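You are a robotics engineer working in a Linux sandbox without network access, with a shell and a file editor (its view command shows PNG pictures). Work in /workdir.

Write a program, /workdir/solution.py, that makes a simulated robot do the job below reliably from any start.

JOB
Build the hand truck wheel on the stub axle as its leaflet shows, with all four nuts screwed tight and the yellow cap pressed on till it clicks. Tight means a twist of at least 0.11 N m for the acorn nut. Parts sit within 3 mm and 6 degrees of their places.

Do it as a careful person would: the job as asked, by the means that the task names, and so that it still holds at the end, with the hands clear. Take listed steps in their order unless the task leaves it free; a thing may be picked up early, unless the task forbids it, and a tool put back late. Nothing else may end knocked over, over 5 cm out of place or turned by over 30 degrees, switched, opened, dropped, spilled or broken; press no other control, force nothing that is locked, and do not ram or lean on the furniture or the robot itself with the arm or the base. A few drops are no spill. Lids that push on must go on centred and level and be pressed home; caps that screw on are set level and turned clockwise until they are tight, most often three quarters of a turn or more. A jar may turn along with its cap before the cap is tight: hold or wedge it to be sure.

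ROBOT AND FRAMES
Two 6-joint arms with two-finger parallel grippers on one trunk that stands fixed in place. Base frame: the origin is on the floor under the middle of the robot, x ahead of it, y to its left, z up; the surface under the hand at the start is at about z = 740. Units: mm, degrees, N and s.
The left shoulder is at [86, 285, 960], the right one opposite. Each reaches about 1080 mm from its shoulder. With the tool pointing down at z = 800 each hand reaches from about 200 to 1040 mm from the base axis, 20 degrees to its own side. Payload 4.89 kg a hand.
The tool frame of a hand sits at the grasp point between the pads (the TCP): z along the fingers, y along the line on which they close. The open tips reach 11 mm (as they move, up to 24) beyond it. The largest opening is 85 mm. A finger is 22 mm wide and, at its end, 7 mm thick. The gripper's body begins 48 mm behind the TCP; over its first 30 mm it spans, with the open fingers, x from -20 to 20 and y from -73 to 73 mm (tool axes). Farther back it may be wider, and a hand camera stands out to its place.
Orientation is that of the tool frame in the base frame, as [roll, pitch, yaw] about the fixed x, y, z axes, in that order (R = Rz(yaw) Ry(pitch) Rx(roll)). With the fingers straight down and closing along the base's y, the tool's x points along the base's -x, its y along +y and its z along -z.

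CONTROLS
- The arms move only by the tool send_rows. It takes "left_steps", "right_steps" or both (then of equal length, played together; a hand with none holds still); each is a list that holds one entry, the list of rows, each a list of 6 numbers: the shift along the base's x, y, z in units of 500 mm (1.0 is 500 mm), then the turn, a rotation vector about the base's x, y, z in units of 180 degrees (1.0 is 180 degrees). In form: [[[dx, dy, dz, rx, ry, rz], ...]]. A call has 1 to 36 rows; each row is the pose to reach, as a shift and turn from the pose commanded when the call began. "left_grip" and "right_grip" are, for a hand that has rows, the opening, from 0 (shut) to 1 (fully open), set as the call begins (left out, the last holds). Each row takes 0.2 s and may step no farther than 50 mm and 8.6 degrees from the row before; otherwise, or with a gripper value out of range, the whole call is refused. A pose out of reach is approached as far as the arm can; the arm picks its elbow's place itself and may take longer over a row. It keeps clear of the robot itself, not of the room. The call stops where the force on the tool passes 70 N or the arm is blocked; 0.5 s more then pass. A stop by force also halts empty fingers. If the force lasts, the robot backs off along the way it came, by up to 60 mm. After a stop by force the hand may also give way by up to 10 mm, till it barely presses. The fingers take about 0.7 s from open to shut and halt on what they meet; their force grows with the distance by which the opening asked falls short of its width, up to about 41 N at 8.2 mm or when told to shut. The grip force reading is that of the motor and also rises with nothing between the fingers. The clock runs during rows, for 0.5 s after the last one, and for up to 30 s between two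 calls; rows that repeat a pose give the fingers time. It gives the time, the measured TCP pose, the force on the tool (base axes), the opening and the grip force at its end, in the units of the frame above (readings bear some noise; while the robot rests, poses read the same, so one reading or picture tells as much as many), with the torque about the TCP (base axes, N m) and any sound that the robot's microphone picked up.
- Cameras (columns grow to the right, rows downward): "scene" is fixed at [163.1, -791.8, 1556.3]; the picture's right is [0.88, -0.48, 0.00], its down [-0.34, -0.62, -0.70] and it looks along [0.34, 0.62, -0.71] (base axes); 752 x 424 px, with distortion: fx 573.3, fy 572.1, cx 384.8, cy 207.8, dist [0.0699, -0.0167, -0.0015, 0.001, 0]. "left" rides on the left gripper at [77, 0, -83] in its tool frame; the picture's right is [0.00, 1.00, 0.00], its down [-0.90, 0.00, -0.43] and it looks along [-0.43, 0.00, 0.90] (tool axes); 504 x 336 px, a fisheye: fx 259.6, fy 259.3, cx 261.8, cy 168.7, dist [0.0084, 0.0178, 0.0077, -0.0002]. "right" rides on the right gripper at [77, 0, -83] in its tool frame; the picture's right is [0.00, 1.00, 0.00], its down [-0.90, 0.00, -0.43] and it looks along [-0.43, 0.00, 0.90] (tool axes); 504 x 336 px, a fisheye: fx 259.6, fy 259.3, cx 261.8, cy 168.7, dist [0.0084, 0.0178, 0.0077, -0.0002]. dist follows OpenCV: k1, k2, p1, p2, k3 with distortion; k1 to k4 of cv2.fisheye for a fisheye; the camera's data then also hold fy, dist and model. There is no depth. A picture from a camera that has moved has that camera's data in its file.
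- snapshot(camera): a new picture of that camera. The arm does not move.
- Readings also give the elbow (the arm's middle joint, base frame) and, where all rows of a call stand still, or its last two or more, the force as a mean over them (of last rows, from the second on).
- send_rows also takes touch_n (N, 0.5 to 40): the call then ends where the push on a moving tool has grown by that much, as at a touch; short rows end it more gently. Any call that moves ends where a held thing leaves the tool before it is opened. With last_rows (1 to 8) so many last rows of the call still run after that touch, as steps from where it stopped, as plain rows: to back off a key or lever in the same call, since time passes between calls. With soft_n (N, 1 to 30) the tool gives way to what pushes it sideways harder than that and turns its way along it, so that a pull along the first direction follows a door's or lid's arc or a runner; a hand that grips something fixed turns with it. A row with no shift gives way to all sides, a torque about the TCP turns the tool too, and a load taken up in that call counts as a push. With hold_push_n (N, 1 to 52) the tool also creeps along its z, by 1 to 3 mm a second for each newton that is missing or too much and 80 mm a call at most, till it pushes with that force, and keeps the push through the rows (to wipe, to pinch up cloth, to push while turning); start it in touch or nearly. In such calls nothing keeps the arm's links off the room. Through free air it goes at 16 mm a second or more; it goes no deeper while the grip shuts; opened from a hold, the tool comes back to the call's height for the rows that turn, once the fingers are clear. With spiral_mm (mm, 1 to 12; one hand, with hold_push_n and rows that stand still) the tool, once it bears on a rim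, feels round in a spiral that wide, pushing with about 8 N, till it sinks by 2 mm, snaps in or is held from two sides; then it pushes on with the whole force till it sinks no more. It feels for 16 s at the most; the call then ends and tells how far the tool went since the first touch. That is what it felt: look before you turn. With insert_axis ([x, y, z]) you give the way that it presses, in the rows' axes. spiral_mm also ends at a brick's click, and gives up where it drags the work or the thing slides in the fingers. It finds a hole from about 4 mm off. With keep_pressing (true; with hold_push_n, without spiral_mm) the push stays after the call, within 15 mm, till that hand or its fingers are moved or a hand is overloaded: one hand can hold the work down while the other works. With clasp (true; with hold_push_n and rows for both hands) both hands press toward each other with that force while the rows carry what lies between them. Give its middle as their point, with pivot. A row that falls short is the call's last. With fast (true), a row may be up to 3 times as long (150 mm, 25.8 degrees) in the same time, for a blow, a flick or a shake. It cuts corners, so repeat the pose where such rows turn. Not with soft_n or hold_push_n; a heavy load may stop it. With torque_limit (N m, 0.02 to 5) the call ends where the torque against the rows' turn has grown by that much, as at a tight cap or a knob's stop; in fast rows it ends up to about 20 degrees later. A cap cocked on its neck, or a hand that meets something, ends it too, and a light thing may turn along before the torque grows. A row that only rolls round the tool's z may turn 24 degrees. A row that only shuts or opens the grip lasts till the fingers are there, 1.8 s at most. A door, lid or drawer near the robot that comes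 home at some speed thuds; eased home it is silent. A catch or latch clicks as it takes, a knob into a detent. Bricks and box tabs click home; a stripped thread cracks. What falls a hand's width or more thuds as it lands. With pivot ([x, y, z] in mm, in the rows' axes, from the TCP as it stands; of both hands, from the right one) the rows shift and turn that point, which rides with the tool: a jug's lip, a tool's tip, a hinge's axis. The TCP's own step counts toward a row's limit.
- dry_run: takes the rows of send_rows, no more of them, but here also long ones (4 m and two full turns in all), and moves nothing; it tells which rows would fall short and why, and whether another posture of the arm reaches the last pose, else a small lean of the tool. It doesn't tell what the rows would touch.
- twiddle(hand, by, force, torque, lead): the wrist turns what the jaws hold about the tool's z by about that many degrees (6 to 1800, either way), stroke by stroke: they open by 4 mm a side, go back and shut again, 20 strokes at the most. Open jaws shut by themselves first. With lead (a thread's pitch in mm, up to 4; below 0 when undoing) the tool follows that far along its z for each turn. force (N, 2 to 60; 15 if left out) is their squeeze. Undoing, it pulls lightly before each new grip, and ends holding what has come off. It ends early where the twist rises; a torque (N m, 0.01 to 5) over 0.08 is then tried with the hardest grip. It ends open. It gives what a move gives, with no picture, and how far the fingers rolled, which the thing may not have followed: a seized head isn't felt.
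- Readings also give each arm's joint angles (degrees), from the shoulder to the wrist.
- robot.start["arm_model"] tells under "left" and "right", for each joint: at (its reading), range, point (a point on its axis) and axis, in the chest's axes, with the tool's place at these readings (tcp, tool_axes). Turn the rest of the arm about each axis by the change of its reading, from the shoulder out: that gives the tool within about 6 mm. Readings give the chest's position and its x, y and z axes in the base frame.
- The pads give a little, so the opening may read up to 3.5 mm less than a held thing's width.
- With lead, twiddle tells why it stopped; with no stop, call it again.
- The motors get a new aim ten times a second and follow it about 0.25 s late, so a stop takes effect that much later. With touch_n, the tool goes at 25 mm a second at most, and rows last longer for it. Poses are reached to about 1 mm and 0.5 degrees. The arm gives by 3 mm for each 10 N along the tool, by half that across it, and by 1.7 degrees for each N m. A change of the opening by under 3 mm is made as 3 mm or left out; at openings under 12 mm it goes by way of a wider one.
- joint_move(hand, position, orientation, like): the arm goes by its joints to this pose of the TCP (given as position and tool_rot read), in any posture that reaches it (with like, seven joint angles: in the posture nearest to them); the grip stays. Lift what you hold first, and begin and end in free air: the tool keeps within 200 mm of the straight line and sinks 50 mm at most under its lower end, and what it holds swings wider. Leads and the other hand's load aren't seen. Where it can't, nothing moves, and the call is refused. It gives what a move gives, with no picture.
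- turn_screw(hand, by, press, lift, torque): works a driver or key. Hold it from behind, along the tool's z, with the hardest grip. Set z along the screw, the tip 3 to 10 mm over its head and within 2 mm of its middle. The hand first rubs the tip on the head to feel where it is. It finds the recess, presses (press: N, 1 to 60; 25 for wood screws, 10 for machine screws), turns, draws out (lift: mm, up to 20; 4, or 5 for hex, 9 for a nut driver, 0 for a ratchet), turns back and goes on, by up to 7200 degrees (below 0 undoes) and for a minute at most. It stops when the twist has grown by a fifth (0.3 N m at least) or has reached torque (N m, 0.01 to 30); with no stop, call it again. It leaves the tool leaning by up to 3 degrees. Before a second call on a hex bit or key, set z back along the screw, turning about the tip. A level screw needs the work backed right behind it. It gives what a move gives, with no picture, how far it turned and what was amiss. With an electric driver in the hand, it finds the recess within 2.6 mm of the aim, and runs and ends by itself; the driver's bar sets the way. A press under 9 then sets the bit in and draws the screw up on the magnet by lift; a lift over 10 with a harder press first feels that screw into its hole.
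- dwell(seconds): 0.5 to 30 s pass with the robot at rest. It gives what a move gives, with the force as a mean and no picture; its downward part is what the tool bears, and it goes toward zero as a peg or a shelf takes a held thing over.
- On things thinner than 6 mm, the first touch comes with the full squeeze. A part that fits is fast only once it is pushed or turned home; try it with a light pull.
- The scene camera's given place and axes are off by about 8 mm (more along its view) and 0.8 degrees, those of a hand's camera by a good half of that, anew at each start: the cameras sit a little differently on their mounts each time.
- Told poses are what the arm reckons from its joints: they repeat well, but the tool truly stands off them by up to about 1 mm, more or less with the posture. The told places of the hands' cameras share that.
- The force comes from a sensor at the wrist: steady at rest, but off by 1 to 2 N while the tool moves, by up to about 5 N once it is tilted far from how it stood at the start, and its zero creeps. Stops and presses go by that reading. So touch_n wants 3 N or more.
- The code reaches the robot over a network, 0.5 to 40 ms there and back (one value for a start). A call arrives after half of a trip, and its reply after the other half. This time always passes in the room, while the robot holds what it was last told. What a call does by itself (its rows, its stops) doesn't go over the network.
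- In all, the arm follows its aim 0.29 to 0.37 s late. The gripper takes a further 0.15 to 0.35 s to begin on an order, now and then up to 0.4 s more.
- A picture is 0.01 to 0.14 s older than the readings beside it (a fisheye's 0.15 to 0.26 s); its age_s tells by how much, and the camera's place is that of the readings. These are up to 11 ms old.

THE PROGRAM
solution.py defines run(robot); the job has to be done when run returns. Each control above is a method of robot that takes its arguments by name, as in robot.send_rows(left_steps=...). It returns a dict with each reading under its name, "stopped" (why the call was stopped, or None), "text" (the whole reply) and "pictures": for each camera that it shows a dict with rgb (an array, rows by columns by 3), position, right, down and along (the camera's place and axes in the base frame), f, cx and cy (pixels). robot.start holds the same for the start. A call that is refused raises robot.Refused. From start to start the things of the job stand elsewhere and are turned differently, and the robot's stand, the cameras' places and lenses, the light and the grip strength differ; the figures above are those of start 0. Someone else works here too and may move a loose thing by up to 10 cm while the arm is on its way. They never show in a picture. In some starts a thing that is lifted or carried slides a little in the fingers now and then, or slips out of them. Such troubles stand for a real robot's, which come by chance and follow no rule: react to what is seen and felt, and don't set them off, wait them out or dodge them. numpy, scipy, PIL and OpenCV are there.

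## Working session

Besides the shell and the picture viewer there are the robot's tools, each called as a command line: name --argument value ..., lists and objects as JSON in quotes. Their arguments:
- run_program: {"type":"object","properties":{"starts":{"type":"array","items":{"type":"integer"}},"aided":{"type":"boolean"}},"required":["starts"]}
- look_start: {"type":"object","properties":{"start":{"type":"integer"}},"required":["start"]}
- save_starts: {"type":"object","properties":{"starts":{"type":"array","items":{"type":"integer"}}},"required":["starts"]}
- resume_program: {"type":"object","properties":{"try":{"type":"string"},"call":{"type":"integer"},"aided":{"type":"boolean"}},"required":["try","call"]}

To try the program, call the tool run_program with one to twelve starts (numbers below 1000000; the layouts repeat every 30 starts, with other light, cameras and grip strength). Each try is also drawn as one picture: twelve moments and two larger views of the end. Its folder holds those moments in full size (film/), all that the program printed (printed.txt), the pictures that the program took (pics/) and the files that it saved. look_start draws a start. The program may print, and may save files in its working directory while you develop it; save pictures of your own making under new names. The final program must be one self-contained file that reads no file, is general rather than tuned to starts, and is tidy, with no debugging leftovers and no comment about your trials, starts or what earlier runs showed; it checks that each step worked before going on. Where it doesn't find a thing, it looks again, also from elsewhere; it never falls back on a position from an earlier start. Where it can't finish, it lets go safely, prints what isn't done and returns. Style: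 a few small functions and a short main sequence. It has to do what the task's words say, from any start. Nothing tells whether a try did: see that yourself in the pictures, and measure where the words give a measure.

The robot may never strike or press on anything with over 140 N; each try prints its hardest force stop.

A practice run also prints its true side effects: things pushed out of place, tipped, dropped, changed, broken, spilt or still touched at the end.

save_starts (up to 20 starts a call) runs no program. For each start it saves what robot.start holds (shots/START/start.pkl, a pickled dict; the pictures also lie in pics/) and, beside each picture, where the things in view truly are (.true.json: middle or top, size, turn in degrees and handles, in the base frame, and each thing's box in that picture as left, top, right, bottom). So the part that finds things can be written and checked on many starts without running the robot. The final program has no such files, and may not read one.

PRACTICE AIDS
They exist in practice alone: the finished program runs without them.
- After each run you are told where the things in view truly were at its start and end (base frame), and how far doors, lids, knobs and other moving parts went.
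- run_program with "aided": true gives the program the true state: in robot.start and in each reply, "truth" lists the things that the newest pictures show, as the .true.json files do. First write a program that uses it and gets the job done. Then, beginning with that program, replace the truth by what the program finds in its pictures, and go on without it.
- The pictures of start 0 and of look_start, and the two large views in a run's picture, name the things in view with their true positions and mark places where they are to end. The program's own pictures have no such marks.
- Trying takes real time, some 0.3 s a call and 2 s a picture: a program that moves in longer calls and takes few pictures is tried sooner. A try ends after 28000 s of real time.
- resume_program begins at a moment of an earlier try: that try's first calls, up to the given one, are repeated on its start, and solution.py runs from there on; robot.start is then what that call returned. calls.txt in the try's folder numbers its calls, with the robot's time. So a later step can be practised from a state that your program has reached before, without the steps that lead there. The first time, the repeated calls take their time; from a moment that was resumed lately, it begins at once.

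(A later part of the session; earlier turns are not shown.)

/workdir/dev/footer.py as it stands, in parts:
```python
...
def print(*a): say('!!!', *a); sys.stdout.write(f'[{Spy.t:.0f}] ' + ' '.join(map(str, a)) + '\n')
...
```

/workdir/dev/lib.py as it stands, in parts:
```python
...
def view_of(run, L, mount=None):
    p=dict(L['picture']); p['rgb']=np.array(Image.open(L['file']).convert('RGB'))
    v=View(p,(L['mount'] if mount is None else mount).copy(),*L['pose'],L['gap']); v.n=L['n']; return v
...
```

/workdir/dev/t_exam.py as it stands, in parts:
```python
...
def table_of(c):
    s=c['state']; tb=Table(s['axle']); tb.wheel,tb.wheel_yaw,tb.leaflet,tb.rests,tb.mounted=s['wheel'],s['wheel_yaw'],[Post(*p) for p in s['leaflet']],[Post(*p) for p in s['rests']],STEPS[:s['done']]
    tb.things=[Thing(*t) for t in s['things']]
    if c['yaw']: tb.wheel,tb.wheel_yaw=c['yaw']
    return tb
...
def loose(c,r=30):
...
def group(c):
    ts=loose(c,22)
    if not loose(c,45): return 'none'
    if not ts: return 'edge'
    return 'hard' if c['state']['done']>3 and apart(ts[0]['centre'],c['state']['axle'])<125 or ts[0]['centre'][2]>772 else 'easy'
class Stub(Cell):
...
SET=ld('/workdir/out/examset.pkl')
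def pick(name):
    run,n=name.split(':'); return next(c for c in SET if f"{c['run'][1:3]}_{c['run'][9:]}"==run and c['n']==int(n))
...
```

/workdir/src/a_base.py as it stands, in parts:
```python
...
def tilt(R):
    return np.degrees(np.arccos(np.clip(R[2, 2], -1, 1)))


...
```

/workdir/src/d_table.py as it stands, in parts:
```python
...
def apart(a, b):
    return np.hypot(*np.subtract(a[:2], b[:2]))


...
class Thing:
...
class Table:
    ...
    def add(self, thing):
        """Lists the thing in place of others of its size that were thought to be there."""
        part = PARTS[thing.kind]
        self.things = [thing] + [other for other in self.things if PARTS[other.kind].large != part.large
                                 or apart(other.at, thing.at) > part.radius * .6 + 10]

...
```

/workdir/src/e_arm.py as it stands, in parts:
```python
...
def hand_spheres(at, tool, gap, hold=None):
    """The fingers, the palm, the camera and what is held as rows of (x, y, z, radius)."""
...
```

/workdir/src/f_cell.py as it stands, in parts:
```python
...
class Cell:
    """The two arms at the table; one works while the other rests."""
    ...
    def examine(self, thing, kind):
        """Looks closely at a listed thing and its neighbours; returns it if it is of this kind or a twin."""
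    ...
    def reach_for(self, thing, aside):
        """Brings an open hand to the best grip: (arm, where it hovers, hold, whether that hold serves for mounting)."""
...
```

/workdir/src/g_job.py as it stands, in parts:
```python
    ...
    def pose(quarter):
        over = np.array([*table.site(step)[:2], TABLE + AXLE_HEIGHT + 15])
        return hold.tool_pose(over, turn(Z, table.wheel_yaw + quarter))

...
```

```bash
cd /workdir; cat > dev/t_grip.py <<'E'
# plans grips for the hard cases of the set
import sys; sys.path.insert(0,'/workdir/dev')
from t_exam import *
class Rob:
    start={f'{s}_{k}':v for s,y in (('right',-520),('left',520)) for k,v in (('position',[450,y,1100]),('tool_rot',[180,0,180]),('finger_gap',85))}
def one(c):
    cv2.setNumThreads(1)
    tb=table_of(c); th=Thing(c['kind'],c['at']); tb.things.append(th)
    r=Stub(tb,[view_of(c['run'],L) for L in c['two']]).examine(th,c['kind'])
    if not r: return
    cell=Cell(Rob()); cell.table=tb; got=[]
    cell.go=lambda arm,at,tool,*a:got.append((at,tool,*a)); t0=time.process_time()
    s=f"{c['run'][1:3]}_{c['run'][9:]}:{c['n']} {r.kind} r{apart(r.at,tb.axle):.0f} z{r.at[2]-740:.0f} t{tilt(r.pose[1]):.0f} done{len(tb.mounted)} "
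    try: arm,hover,hold,ready=cell.reach_for(r,False)
    except Trouble as e: return s+'NO WAY'
    at,tool,opening,_=got[0]; low=hand_spheres(at,tool,hold.width)[:-4,2].min()-740
    return s+f"{arm.side[0]} lean{180-tilt(tool):.0f} spare{opening-hold.width:.0f} w{hold.width} low{low:.1f} feel{hold.feel} {'under' if hover[:2].any() else ''} {'ready' if ready else ''} {time.process_time()-t0:.1f}s"
if __name__=='__main__':
    C=[pick(x) for x in sys.argv[1:] if ':' in x]
    if not C:
        seen=set()
        for c in SET:
            if group(c)=='hard':
                key=(c['run'],*np.round(loose(c,22)[0]['centre']/6))
                if key not in seen: seen.add(key); C.append(c)
    with Pool(2) as p: print('\n'.join(filter(None,p.map(one,C,2))))
E
sleep 420; cat out/exam1.time; tail -1 out/exam1.txt; grep -E "^(easy|hard miss|hard false)" out/exam1.txt | cut -c1-130
```

```text
(no output)
```

```bash
cd /workdir; cat out/exam1.time 2>/dev/null; tail -n 60 out/exam1.txt; ps aux | grep -c t_exam; wc -l src/*.py
```

```text
4
   59 src/a_base.py
  155 src/b_shapes.py
  228 src/c_view.py
  195 src/d_table.py
  211 src/e_arm.py
  307 src/f_cell.py
  210 src/g_job.py
 1365 total
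```

```bash
cd /workdir; cat src/a_base.py src/b_shapes.py src/c_view.py
```

```text
"""Builds the hand truck wheel on its stub axle, in the leaflet's order.

Lengths are mm, angles degrees. A pose is a point and a rotation matrix; a part's point is the
middle of its foot and its z is its axis.
"""
from contextlib import suppress
from dataclasses import dataclass
from itertools import product
from typing import NamedTuple

import cv2
import numpy as np
from scipy.spatial.distance import cdist
from scipy.spatial.transform import Rotation

X, Y, Z = np.eye(3)
TABLE = 740.


class Trouble(Exception):
    """A step did not work."""


class Unreachable(Trouble):
    """The arm cannot take a way; it has not moved."""


class Dropped(Trouble):
    """A part left the fingers; the second argument tells which and where."""


def unit(v):
    return v / (np.linalg.norm(v, axis=-1, keepdims=True) + 1e-12)


def turn(axis, degrees=1.):
    return Rotation.from_rotvec(np.multiply(axis, degrees), degrees=True).as_matrix()


def turn_between(start, end):
    return Rotation.from_matrix(end @ start.T).as_rotvec(degrees=True)


def heading(v):
    return np.degrees(np.arctan2(v[1], v[0]))


def tilt(R):
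    return np.degrees(np.arccos(np.clip(R[2, 2], -1, 1)))


def down(yaw=0., lean=0.):
    """Tool pointing down with its camera behind, the tips leaning forward, turned by yaw."""
    return turn(Z, yaw) @ turn(Y, 180 - lean)


def tip_reach(gap):
    return np.interp(gap, [15, 25, 35, 50, 70, 85], [24.1, 23.9, 23.2, 20.8, 16.2, 10.8])


# ---------------------------------------------------------------- the parts' shapes

class Lathe:
    """A body turned from a profile of (radius, height) corners, as a mesh of edges."""

    def __init__(self, profile, sides=36, at=(0, 0, 0), stretch=1.):
        self.profile, self.at = np.array(profile, float), np.array(at, float)
        r, z = self.profile.T[:, :, None]
        angle = np.radians(90 + (np.arange(sides) + .5) * 360 / sides)
        grid = np.stack([r * np.cos(angle), r * np.sin(angle) * stretch, z + 0 * angle], -1) + at
        around, along = np.roll(grid, -1, 1) - grid, np.diff(grid, axis=0)
        faces = unit(np.cross(around[:-1] + around[1:], along))
        ring_faces = np.concatenate([faces[:1], faces, faces[-1:]])
        edges = [(grid, around, ring_faces[:-1], ring_faces[1:]),
                 (grid[:-1], along, np.roll(faces, 1, 1), faces)]
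        start, run, left, right = (np.concatenate([a.reshape(-1, 3) for a in both])
                                   for both in zip(*edges))
        pieces = np.ceil(np.linalg.norm(run, axis=1) / (2 + r.max() / 10)).astype(int)
        edge = np.repeat(np.arange(len(run)), pieces)
        share = np.concatenate([(np.arange(n) + .5) / n for n in pieces if n])
        self.points = start[edge] + share[:, None] * run[edge]
        self.runs, self.faces = run[edge] / pieces[edge, None], np.stack([left[edge], right[edge]])
        self.sharp = (left * right).sum(1)[edge] < .75
        self.section = cv2.fillPoly(np.zeros((440, 440), np.uint8), [np.int32(self.profile * 4)], 1)
        self.section = cv2.erode(self.section, np.ones((3, 3))) * (sides > 4)

    def contour(self, eye):
        """Points and runs of the creases and outlines that face the eye."""
        front = ((eye - self.points) * self.faces).sum(2) > 0
        shown = (front[0] != front[1]) | (front[0] & self.sharp)
        return self.points[shown], self.runs[shown]

    def holds(self, points):
        x, y, z = np.moveaxis(points - self.at, -1, 0) * 4
        return self.section[np.clip(z, -1, 439).astype(int), np.minimum(np.hypot(x, y), 439).astype(int)] > 0


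def tube(inner, outer, low, high):
    return Lathe([(inner, low), (outer, low), (outer, high), (inner, high), (inner, low)])


def arc(r, z, wide, high, degrees):
    return [(r + wide * np.cos(a), z + high * np.sin(a)) for a in np.radians(degrees)]


def contour(bodies, eye):
    """What the eye sees of several bodies' contours, in their own frame."""
    points, runs = map(np.concatenate, zip(*(body.contour(eye) for body in bodies)))
    rays = points + unit(eye - points) * np.geomspace(1.5, 60, 10)[:, None, None]
    seen = ~np.any([body.holds(rays).any(0) for body in bodies], 0)
    return points[seen], runs[seen]


@dataclass(frozen=True)
class Part:
    colour: int
    radius: float
    height: float
    width: float        # of the place where it is gripped
    tips: float         # height of the finger tips over its foot in that grip
    shows: float        # the least share of its outer edge that has its colour once it is on
    bodies: list
    hole: float = 0.    # radius within which its colour does not show from above
    fill: float = .8    # the share of its picture that has its colour
    wall: float = 0.    # distance of the grip from its axis
    studs: bool = False
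    two_sided: bool = False

    @property
    def large(self):
        return self.radius > 50

    def points(self, foot, R):
        return np.vstack([body.points[::3] for body in self.bodies]) @ R.T + foot


RED, BLUE, YELLOW, DARK, GREY = range(5)
STUDS = [turn(Z, angle) @ X * 38 for angle in (45, 135, 225, 315)]
BOLTS = [np.array([x, y, 0.]) for x in (-38, 38) for y in (-58, 58)]
AXLE_HEIGHT = 98
WHEEL_ROOM = 180        # how far from the axle a loose part has to be for the hand to get at it later
STAND = [Lathe([(0, 0), (70.7, 0), (70.7, 7.5), (0, 7.5)], 4, stretch=1.4),
         Lathe([(15, 7.5), (15, 13), (7.7, 13)]),
         Lathe([(0, 14), (7.7, 14), (7.7, 95), (6, AXLE_HEIGHT), (0, AXLE_HEIGHT)])]
PARTS = {
    'collar': Part(DARK, 13, 16, 26, 4, .45, [tube(8.4, 12.85, 1.1, 15.2)], two_sided=True),
    'washer': Part(GREY, 16, 3, 32, -2.5, .73, [tube(8.4, 16.1, 2.5, 2.8)], hole=8, two_sided=True),
    'bearing': Part(BLUE, 17.5, 11, 35, 3.5, .33, [
        Lathe([(8.6, 0), (17.3, 0), (17.3, 10), (15.3, 10), (15.3, 9.8), (10.6, 9.8), (10.6, 10),
               (8.6, 10), (8.6, 0)])], hole=8, fill=.4, two_sided=True),
    'hub': Part(RED, 62.5, 53, 41, 36.5, .35, [
        Lathe([(18, 0), (62.5, 0), (62.5, 2), (52.5, 2), (52.5, 33), (50, 35), (20, 35), (20, 46),
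               (18, 46), (18, 0)], 48),
        *(Lathe([(0, 35), (4, 35), (4, 52), (0, 52)], 12, at) for at in STUDS)], studs=True),
    'sleeve': Part(YELLOW, 11.5, 24, 23, 8, .05, [tube(8.5, 11.4, 1.1, 22.9)], two_sided=True),
    'tire': Part(DARK, 100, 52, 47, 32, .45, [
        Lathe([(64, .7), *arc(83.6, 19.6, 16.4, 18.9, range(-90, 1, 30)),
               *arc(83.6, 32.4, 16.4, 18.9, range(0, 91, 30)), (64, 51.3), (53.4, 43.6), (53.4, 8.4), (64, .7)], 48)],
        hole=50, wall=76, two_sided=True),
    'rim': Part(RED, 62.5, 12, 48.5, 4, .56, [
        Lathe([(21.5, 0), (50, 0), (62.3, 8), (62.3, 10), (50.2, 10), (50, 2), (24, 2), (24, 11),
               (21.5, 11), (21.5, 0)], 48),
        *(Lathe([(6, 2), (4.7, 2), (4.7, 0)], 12, at) for at in STUDS)], hole=21, studs=True),
    'nut': Part(GREY, 7.5, 23, 13, 3, 0, [
        Lathe([(4.3, 8), (4.3, 0), (8, 0), (8, 1.8), (6, 1.8)], 18),
        Lathe([(0, 1.8), (7.5, 1.8), (7.5, 17.2), (0, 17.2)], 6),
        Lathe(arc(0, 17.3, 5.8, 5.7, range(0, 91, 30)), 12)], fill=.4),
    'cap': Part(YELLOW, 15, 22, 30, 3, .5, [
        Lathe([(0, 13), (8, 13), (8, 1), (15.1, 1), (15.1, 12.7),
               *arc(0, 13, 14.7, 8, range(15, 91, 15))])], fill=.95),
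}


@dataclass(frozen=True)
class Step:
    """One step of the leaflet; the heights are over the table."""
    kind: str
    seat: float                     # where the part's foot ends
    entry: float = AXLE_HEIGHT      # where it meets what it has to slip over
    ledge: float = 0.               # what the finger tips cannot get below
    drive: float = 0.               # how far it is screwed or pressed to get to its seat
    stud: int = None


STEPS = [Step('collar', 14, ledge=29), Step('washer', 30), Step('bearing', 33), Step('hub', 33, 44),
         Step('sleeve', 44, ledge=79), Step('bearing', 68, ledge=79), Step('tire', 29, 66, 68),
         Step('rim', 67, 85), *(Step('nut', 69.5, 85, drive=7.5, stud=stud) for stud in (0, 2, 1, 3)),
         Step('washer', 79, ledge=79), Step('cap', 83, drive=2)]
HUB, RIM = STEPS[3], STEPS[7]
OUTLINES = {'hub': [(62.5, 0, 2, 0), (52.5, 0, 35, 0), (20, 0, 46, 0)],     # radius, base, top, hole
            'tire': [(95, 0, 52, 57), (100, 6, 46, 53)],
            'rim': [(50, 0, 2, 0), (62.5, 0, 10, 50), (24, 0, 11, 0)]}
PITCH = 1.25
SCREWED_NUTS = [Lathe([(8, 0), (8, 1.8), (7, 1.8), (7, 17.2), *arc(0, 17.3, 5.8, 5.7, range(0, 91, 30))],
                      12, at + 36.5 * Z) for at in STUDS]
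TIGHT, AMPLE = .125, .17        # the least twist that counts for a nut and the one aimed at, N m


def twins(kind):
    """The kinds that look like this one from afar, itself included."""
    return [other for other, part in PARTS.items()
            if (part.colour, part.large) == (PARTS[kind].colour, PARTS[kind].large)]


CAMERA = np.array([77., 0, -83])     # a hand camera's place in the tool frame


def finger_slices(gap):
    """Corners of cross-sections through one finger, from its tip to the palm, in the tool frame."""
    tip, inner = tip_reach(gap), gap / 2
    slices = [(tip, 11, inner, inner + 7), (tip - 19, 11, inner, inner + 11),
              (tip - 38, 14, inner, inner + 17), (-48, 20, 0, .75 * inner + 41), (-78, 20, 0, 63 + inner / 4)]
    return np.array([[(x, y, z) for x in (-half, half) for y in sides] for z, half, *sides in slices])


# ---------------------------------------------------------------- seeing

class View:
    """A hand camera's picture. The mount is that camera's shift and turn from its told place."""

    def __init__(self, picture, mount, tcp, tool, gap):
        self.picture, self.mount = picture, mount
        self.rgb = cv2.GaussianBlur(picture['rgb'].astype(np.float32) / 255, (0, 0), .6)
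        self.lab = cv2.cvtColor(self.rgb, cv2.COLOR_RGB2Lab)
        self.told = np.column_stack([picture[axis] for axis in ('right', 'down', 'along')])
        self.colours = colour_shares(self.rgb)
        fingers = [finger_slices(gap) * [1, side, 1] @ tool.T + tcp for side in (1, -1)]
        self.clear = self.outside(np.vstack(f[i:i + 2]) for f in fingers for i in range(4))

    def camera(self):
        return self.picture['position'] + self.told @ self.mount[:3], self.told @ turn(self.mount[3:])

    def pixels(self, points):
        eye, axes = self.camera()
        lens, ray = self.picture, (points - eye) @ axes
        off = np.hypot(ray[..., :1], ray[..., 1:2]) + 1e-9
        angle = np.arctan2(off, ray[..., 2:])
        bent = angle * np.polyval([*lens['dist'][::-1], 1], angle ** 2)
        return ray[..., :2] * bent / off * [lens['f'], lens['fy']] + [lens['cx'], lens['cy']]

    def outside(self, solids, margin=0):
        """1 where the picture shows none of the convex solids, each given by its corners."""
        mask = np.ones(self.rgb.shape[:2], np.float32)
        for corners in solids:
            cv2.fillConvexPoly(mask, cv2.convexHull(np.int32(self.pixels(corners).clip(-999, 1500) + .5)), 0)
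        return cv2.erode(mask, np.ones((2 * margin + 1,) * 2))

    def colour_share(self, part, foot, R):
        """How much of the part's outer edge, in that pose, has its colour."""
        points = contour(part.bodies, (self.camera()[0] - foot) @ R)[0]
        outer = points[np.hypot(*points[:, :2].T) > .8 * part.radius] * [*[1 - 1.2 / part.radius] * 2, 1]
        return sample(self.colours, self.pixels(outer[None] @ R.T + foot))[0, :, part.colour].mean()

    def contrast(self, part, foot, R):
        """Near 1 if the part's colour fills its outline in that pose and ends there, near 0 if not."""
        def mean(where):
            return np.average(self.colours[..., part.colour], weights=where * self.clear + 1e-9)

        hole = [(x, y, part.height) for x, y in arc(0, 0, part.hole, part.hole, range(0, 360, 30))]
        off = self.outside([part.points(foot, R)])
        around = cv2.erode(off, np.ones((3, 3))) - cv2.erode(off, np.ones((9, 9)))
        return min(mean((1 - off) * self.outside([hole @ R.T + foot])) / part.fill, 1) - mean(around)

    def edges(self, bodies, foot, R, offsets):
        """For each contour point: its weight, the edge strength at the offsets across it, and how
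        far it moves that way as the part shifts and turns and as the camera shifts and turns."""
        eye, axes = self.camera()
        points, runs = contour(bodies, (eye - foot) @ R)
        points = points @ R.T + foot
        at = self.pixels(points)
        slopes = self.pixels(points[:, None] + np.eye(3)) - at[:, None]
        run = np.einsum('ni,nij->nj', runs @ R.T, slopes)
        across = unit(run)[:, ::-1] * [1, -1]
        pull = np.einsum('nij,nj->ni', slopes, across)
        moves = np.hstack([pull, np.radians(np.cross(points - foot, pull)),
                           -pull @ axes, -np.radians(np.cross(points - eye, pull)) @ axes])
        line, half = at[:, None] + offsets[:, None] * across[:, None], max(.6, offsets[-1] / 10) * across[:, None]
        step = sample(self.lab, line + half) - sample(self.lab, line - half)
        weight = np.linalg.norm(run, axis=1) * (sample(self.clear, line[:, [0, -1]]).min(1) > .99)
        return weight, np.linalg.norm(step, axis=2) ** .5, moves


def colour_shares(rgb):
    """How red, blue, yellow, dark and grey each pixel is, judged against the table's wood."""
    r, g, b = np.moveaxis(rgb, -1, 0)
    wooden = (g > .7 * r) & (g < .95 * r) & (b > .55 * g) & (b < .86 * g) & (g > .2)
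    wood = np.median(rgb[wooden], 0) if wooden.any() else np.array([.63, .54, .38])
    r, g, b = np.moveaxis(np.log((rgb + .02) / (wood + .02)), -1, 0)

    def ramp(value, low, high):
        return np.clip((value - low) / (high - low), 0, 1)

    red, blue = ramp(r - g, .35, .6), cv2.dilate(ramp(b - r, .6, .9), np.ones((2, 2)))
    yellow = ramp(g - b, .17, .45) * (1 - red)
    dark = ramp(-g, .55, .9) * (1 - red) * (1 - blue) * (1 - yellow)
    grey = ramp(b - r, .12, .36) * (1 - blue) * (1 - ramp(-g, .7, 1.1))
    return np.dstack([red, blue, yellow, dark, grey]).astype(np.float32)


def sample(image, pixels):
    return cv2.remap(image, pixels.astype(np.float32), None, cv2.INTER_LINEAR)


def errors(shift, spin=(0, 0, 0), axes=np.eye(3)):
    """Rows of freedom for fit: likely shifts along and turns about the axes."""
    return np.kron(np.eye(2), axes.T) * np.array([*shift, *spin])[:, None]


def fit(views, bodies, foot, R, freedom, spans=(10, 6, 3, 2)):
    """Moves the bodies until their contours lie on the views' edges, searching spans pixels wide.

    Each row of freedom is one likely error: a shift and turn of the part, then of the camera's
    mount. Returns the pose, the contours' length in view and their mean edge strength."""
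    freedom = np.array([[*row, *[0] * (12 - len(row))] for row in freedom if np.any(row)])
    moved, random = np.zeros(len(freedom)), np.random.default_rng(0)
    for span in spans:
        offsets = np.linspace(-span, span, 41)
        weight, strength, moves = map(np.concatenate, zip(*(v.edges(bodies, foot, R, offsets) for v in views)))
        moves, share, prior = moves @ freedom.T, weight / (weight.sum() + 1e-9), np.eye(len(moved))
        strength -= strength.mean(1, keepdims=True) * .5

        def score(tries):
            index = np.clip(tries @ moves.T * (20 / span) + 20.5, 0, 40).astype(int)
            return strength[np.arange(len(share)), index] @ share

        best, spread = 0 * moved, np.linalg.inv(moves.T * share @ moves * len(moved) * 6 / span ** 2 + prior)
        for _ in range(4 if span > 3 else 0):
            tries = random.multivariate_normal(best, spread, 300, method='cholesky')
            elite = tries[np.argsort(score(tries) - .01 * ((moved + tries) ** 2).sum(1))[-25:]]
            best, spread = elite.mean(0), .8 * np.cov(elite.T) + .1 * spread
        for _ in range(12 if span <= 3 else 0):
            pull = np.maximum(strength, 0) ** 3 * np.exp(-(offsets - (moves @ best)[:, None]) ** 2 * 5 / span ** 2) + 1e-9
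            trust = weight * pull.sum(1) ** .33 / 20
            best = np.linalg.solve(moves.T * trust @ moves + prior, moves.T @ (trust * (pull @ offsets) / pull.sum(1)) - moved)
        moved, step = moved + best, best @ freedom
        foot, R = foot + step[:3], turn(step[3:6]) @ R
        views[0].mount += step[6:]
    return foot, R, weight.sum(), score(best[None])[0]


class Plan:
    """The views' colour shares laid on a level plane; what the hiding solids cover is left out."""
    CELL = 2.

    def __init__(self, views, middle, reach, hiding=()):
        x, y = (np.arange(-r, r + 1, self.CELL) for r in np.broadcast_to(reach, 2))
        self.points = middle + x[:, None, None] * X + y[:, None] * Y
        total, self.weight = 0, 0
        for view in views:
            pixels, rays = view.pixels(self.points), view.camera()[0] - self.points
            sharpness = (rays[..., 2] * 300 / (rays ** 2).sum(2)) ** 3
            weight = sample(view.clear * view.outside(hiding, 3), pixels) * sharpness
            total, self.weight = total + sample(view.colours, pixels) * weight[..., None], self.weight + weight
        self.seen = (self.weight > .02).astype(np.float32)
        self.colours = total / (self.weight[..., None] + 1e-9) * self.seen[..., None]

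    def spots(self, part, least=.18):
        """(strength, point) for each patch of the part's colour and size, the strongest first."""
        outer = part.radius * 1.15 + 4
        offsets = np.arange(-int((outer + 8) / self.CELL), int((outer + 8) / self.CELL) + 1) * self.CELL
        distance = np.hypot(offsets, offsets[:, None])
        share = self.colours[..., part.colour]

        def mean(where, values=share):
            kernel = where / where.sum()
            return cv2.filter2D(values, -1, kernel) / np.maximum(cv2.filter2D(self.seen, -1, kernel), .6)

        strength = (mean((distance >= part.hole) & (distance <= part.radius * .93))
                    - 1.5 * mean((distance > outer) & (distance < outer + 8)))
        if part.hole:
            strength -= .5 * mean(distance < part.hole * .7, self.colours.sum(2) if part.studs else share)
        peaks = (strength > least) & (strength == cv2.dilate(strength, np.uint8(distance < part.radius + 6)))
        return sorted(zip(strength[peaks], self.points[peaks]), key=lambda spot: -spot[0])

    def largest(self, mask, closing):
        """The points of the mask's largest patch, with gaps up to closing mm filled."""
        kernel = np.ones((int(closing / self.CELL) | 1,) * 2)
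        count, labels, stats, _ = cv2.connectedComponentsWithStats(cv2.morphologyEx(np.uint8(mask), cv2.MORPH_CLOSE, kernel))
        return self.points[labels == 1 + stats[1:, cv2.CC_STAT_AREA].argmax()] if count > 1 else np.zeros((0, 3))


def rests(part):
    """The ways that a part may lie, as (orientation, how much its tilt is in doubt)."""
    spins = (0, 30, 60) if part.studs else (0, 30) if part is PARTS['nut'] else (0,)
    tilts = [0, 90] if part.two_sided else [0, 90, 180]
    if part.radius > 1.3 * part.height:
        tilts += [20, 50]
    for slope in tilts:
        level = slope in (0, 180)
        ways = [0] if level else range(0, 180 if part.two_sided and slope == 90 else 360, 30 if slope == 90 else 60)
        for way, spin in product(ways, spins if level or not part.studs else spins[:1]):
            yield turn(Z, way) @ turn(Y, slope) @ turn(Z, spin), not level


def lowest(part, foot, R):
    """The height of the part's lowest point."""
    return foot[2] + min(R[2, 2], 0) * part.height - np.hypot(*R[:2, 2]) * part.radius


def shows_hole(views, foot, R):
    """Above 0 if the dark hole of a nut or cap shows where this pose has it, below 0 if it doesn't."""
    evidence = 0
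    for view in views:
        facing = max(unit(foot - view.camera()[0]) @ R[:, 2], 0)
        light = sample(view.lab, view.pixels(foot + np.array([[*arc(0, 0, 1.5, 1.5, range(0, 360, 90)),
            *arc(0, 0, 20, 20, range(0, 360, 30))]]) @ np.array([R[:, 0], R[:, 1]])))[0, :, 0]
        evidence += facing * np.clip(.65 - light[:4].min() / (np.median(light[4:]) + 1), -.3, .3)
    return evidence


def measure(views, kind, middle, admits):
    """The admitted poses of the part near middle, each as (merit, how clearly it shows, kind, foot, R)."""
    part = PARTS[kind]
    spans = (16, 9, 5, 3, 2) if part.large else (9, 5, 3, 2)
    for R, tilted in rests(part):
        freedom = [*errors((4, 4, 3)), [0, 0, 0, *(R[:, 2] * 10)]]
        if tilted:
            freedom += [[0, 0, 0, *(Z * 12)], [0, 0, 0, *(unit(np.cross(Z, R[:, 2])) * (3 if tilt(R) > 89 else 10))]]
        foot, R, length, sharpness = fit(views, part.bodies, middle - R[:, 2] * part.height / 2, R, freedom, spans)
        if sharpness > 1 and admits(kind, foot, R):
            clarity = sharpness * (1 + np.mean([view.contrast(part, foot, R) for view in views])) / 2
            merit = clarity ** 2 * length ** .4 * (.88 if tilted else 1)
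            if not part.two_sided and not part.large:
                merit *= 1 + shows_hole(views, foot, R)
            yield merit, clarity, kind, foot, R


def recognise(views, guesses, admits):
    """The guess that fits best, with its pose: (kind, foot, R) or None."""
    results = [result for guess in guesses for result in measure(views, guess.kind, guess.at, admits)]
    _, clarity, kind, foot, R = max(results, key=lambda result: result[0], default=[0] * 5)
    if clarity < 1:
        return None
    if tilt(R) < 7:
        R = turn(Z, heading(R[:, 0]))
    elif abs(tilt(R) - 90) < 10:
        R = turn(unit(np.cross(Z, R[:, 2])), 90 - tilt(R)) @ R
    sink = lowest(PARTS[kind], foot, R) - TABLE
    if abs(sink) < 6:
        spin = errors((2, 2, 0), (0, 0, 3))
        foot, R, *_ = fit(views, PARTS[kind].bodies, foot - sink * Z, R, spin, (5, 3, 2))
    return kind, foot, R
```

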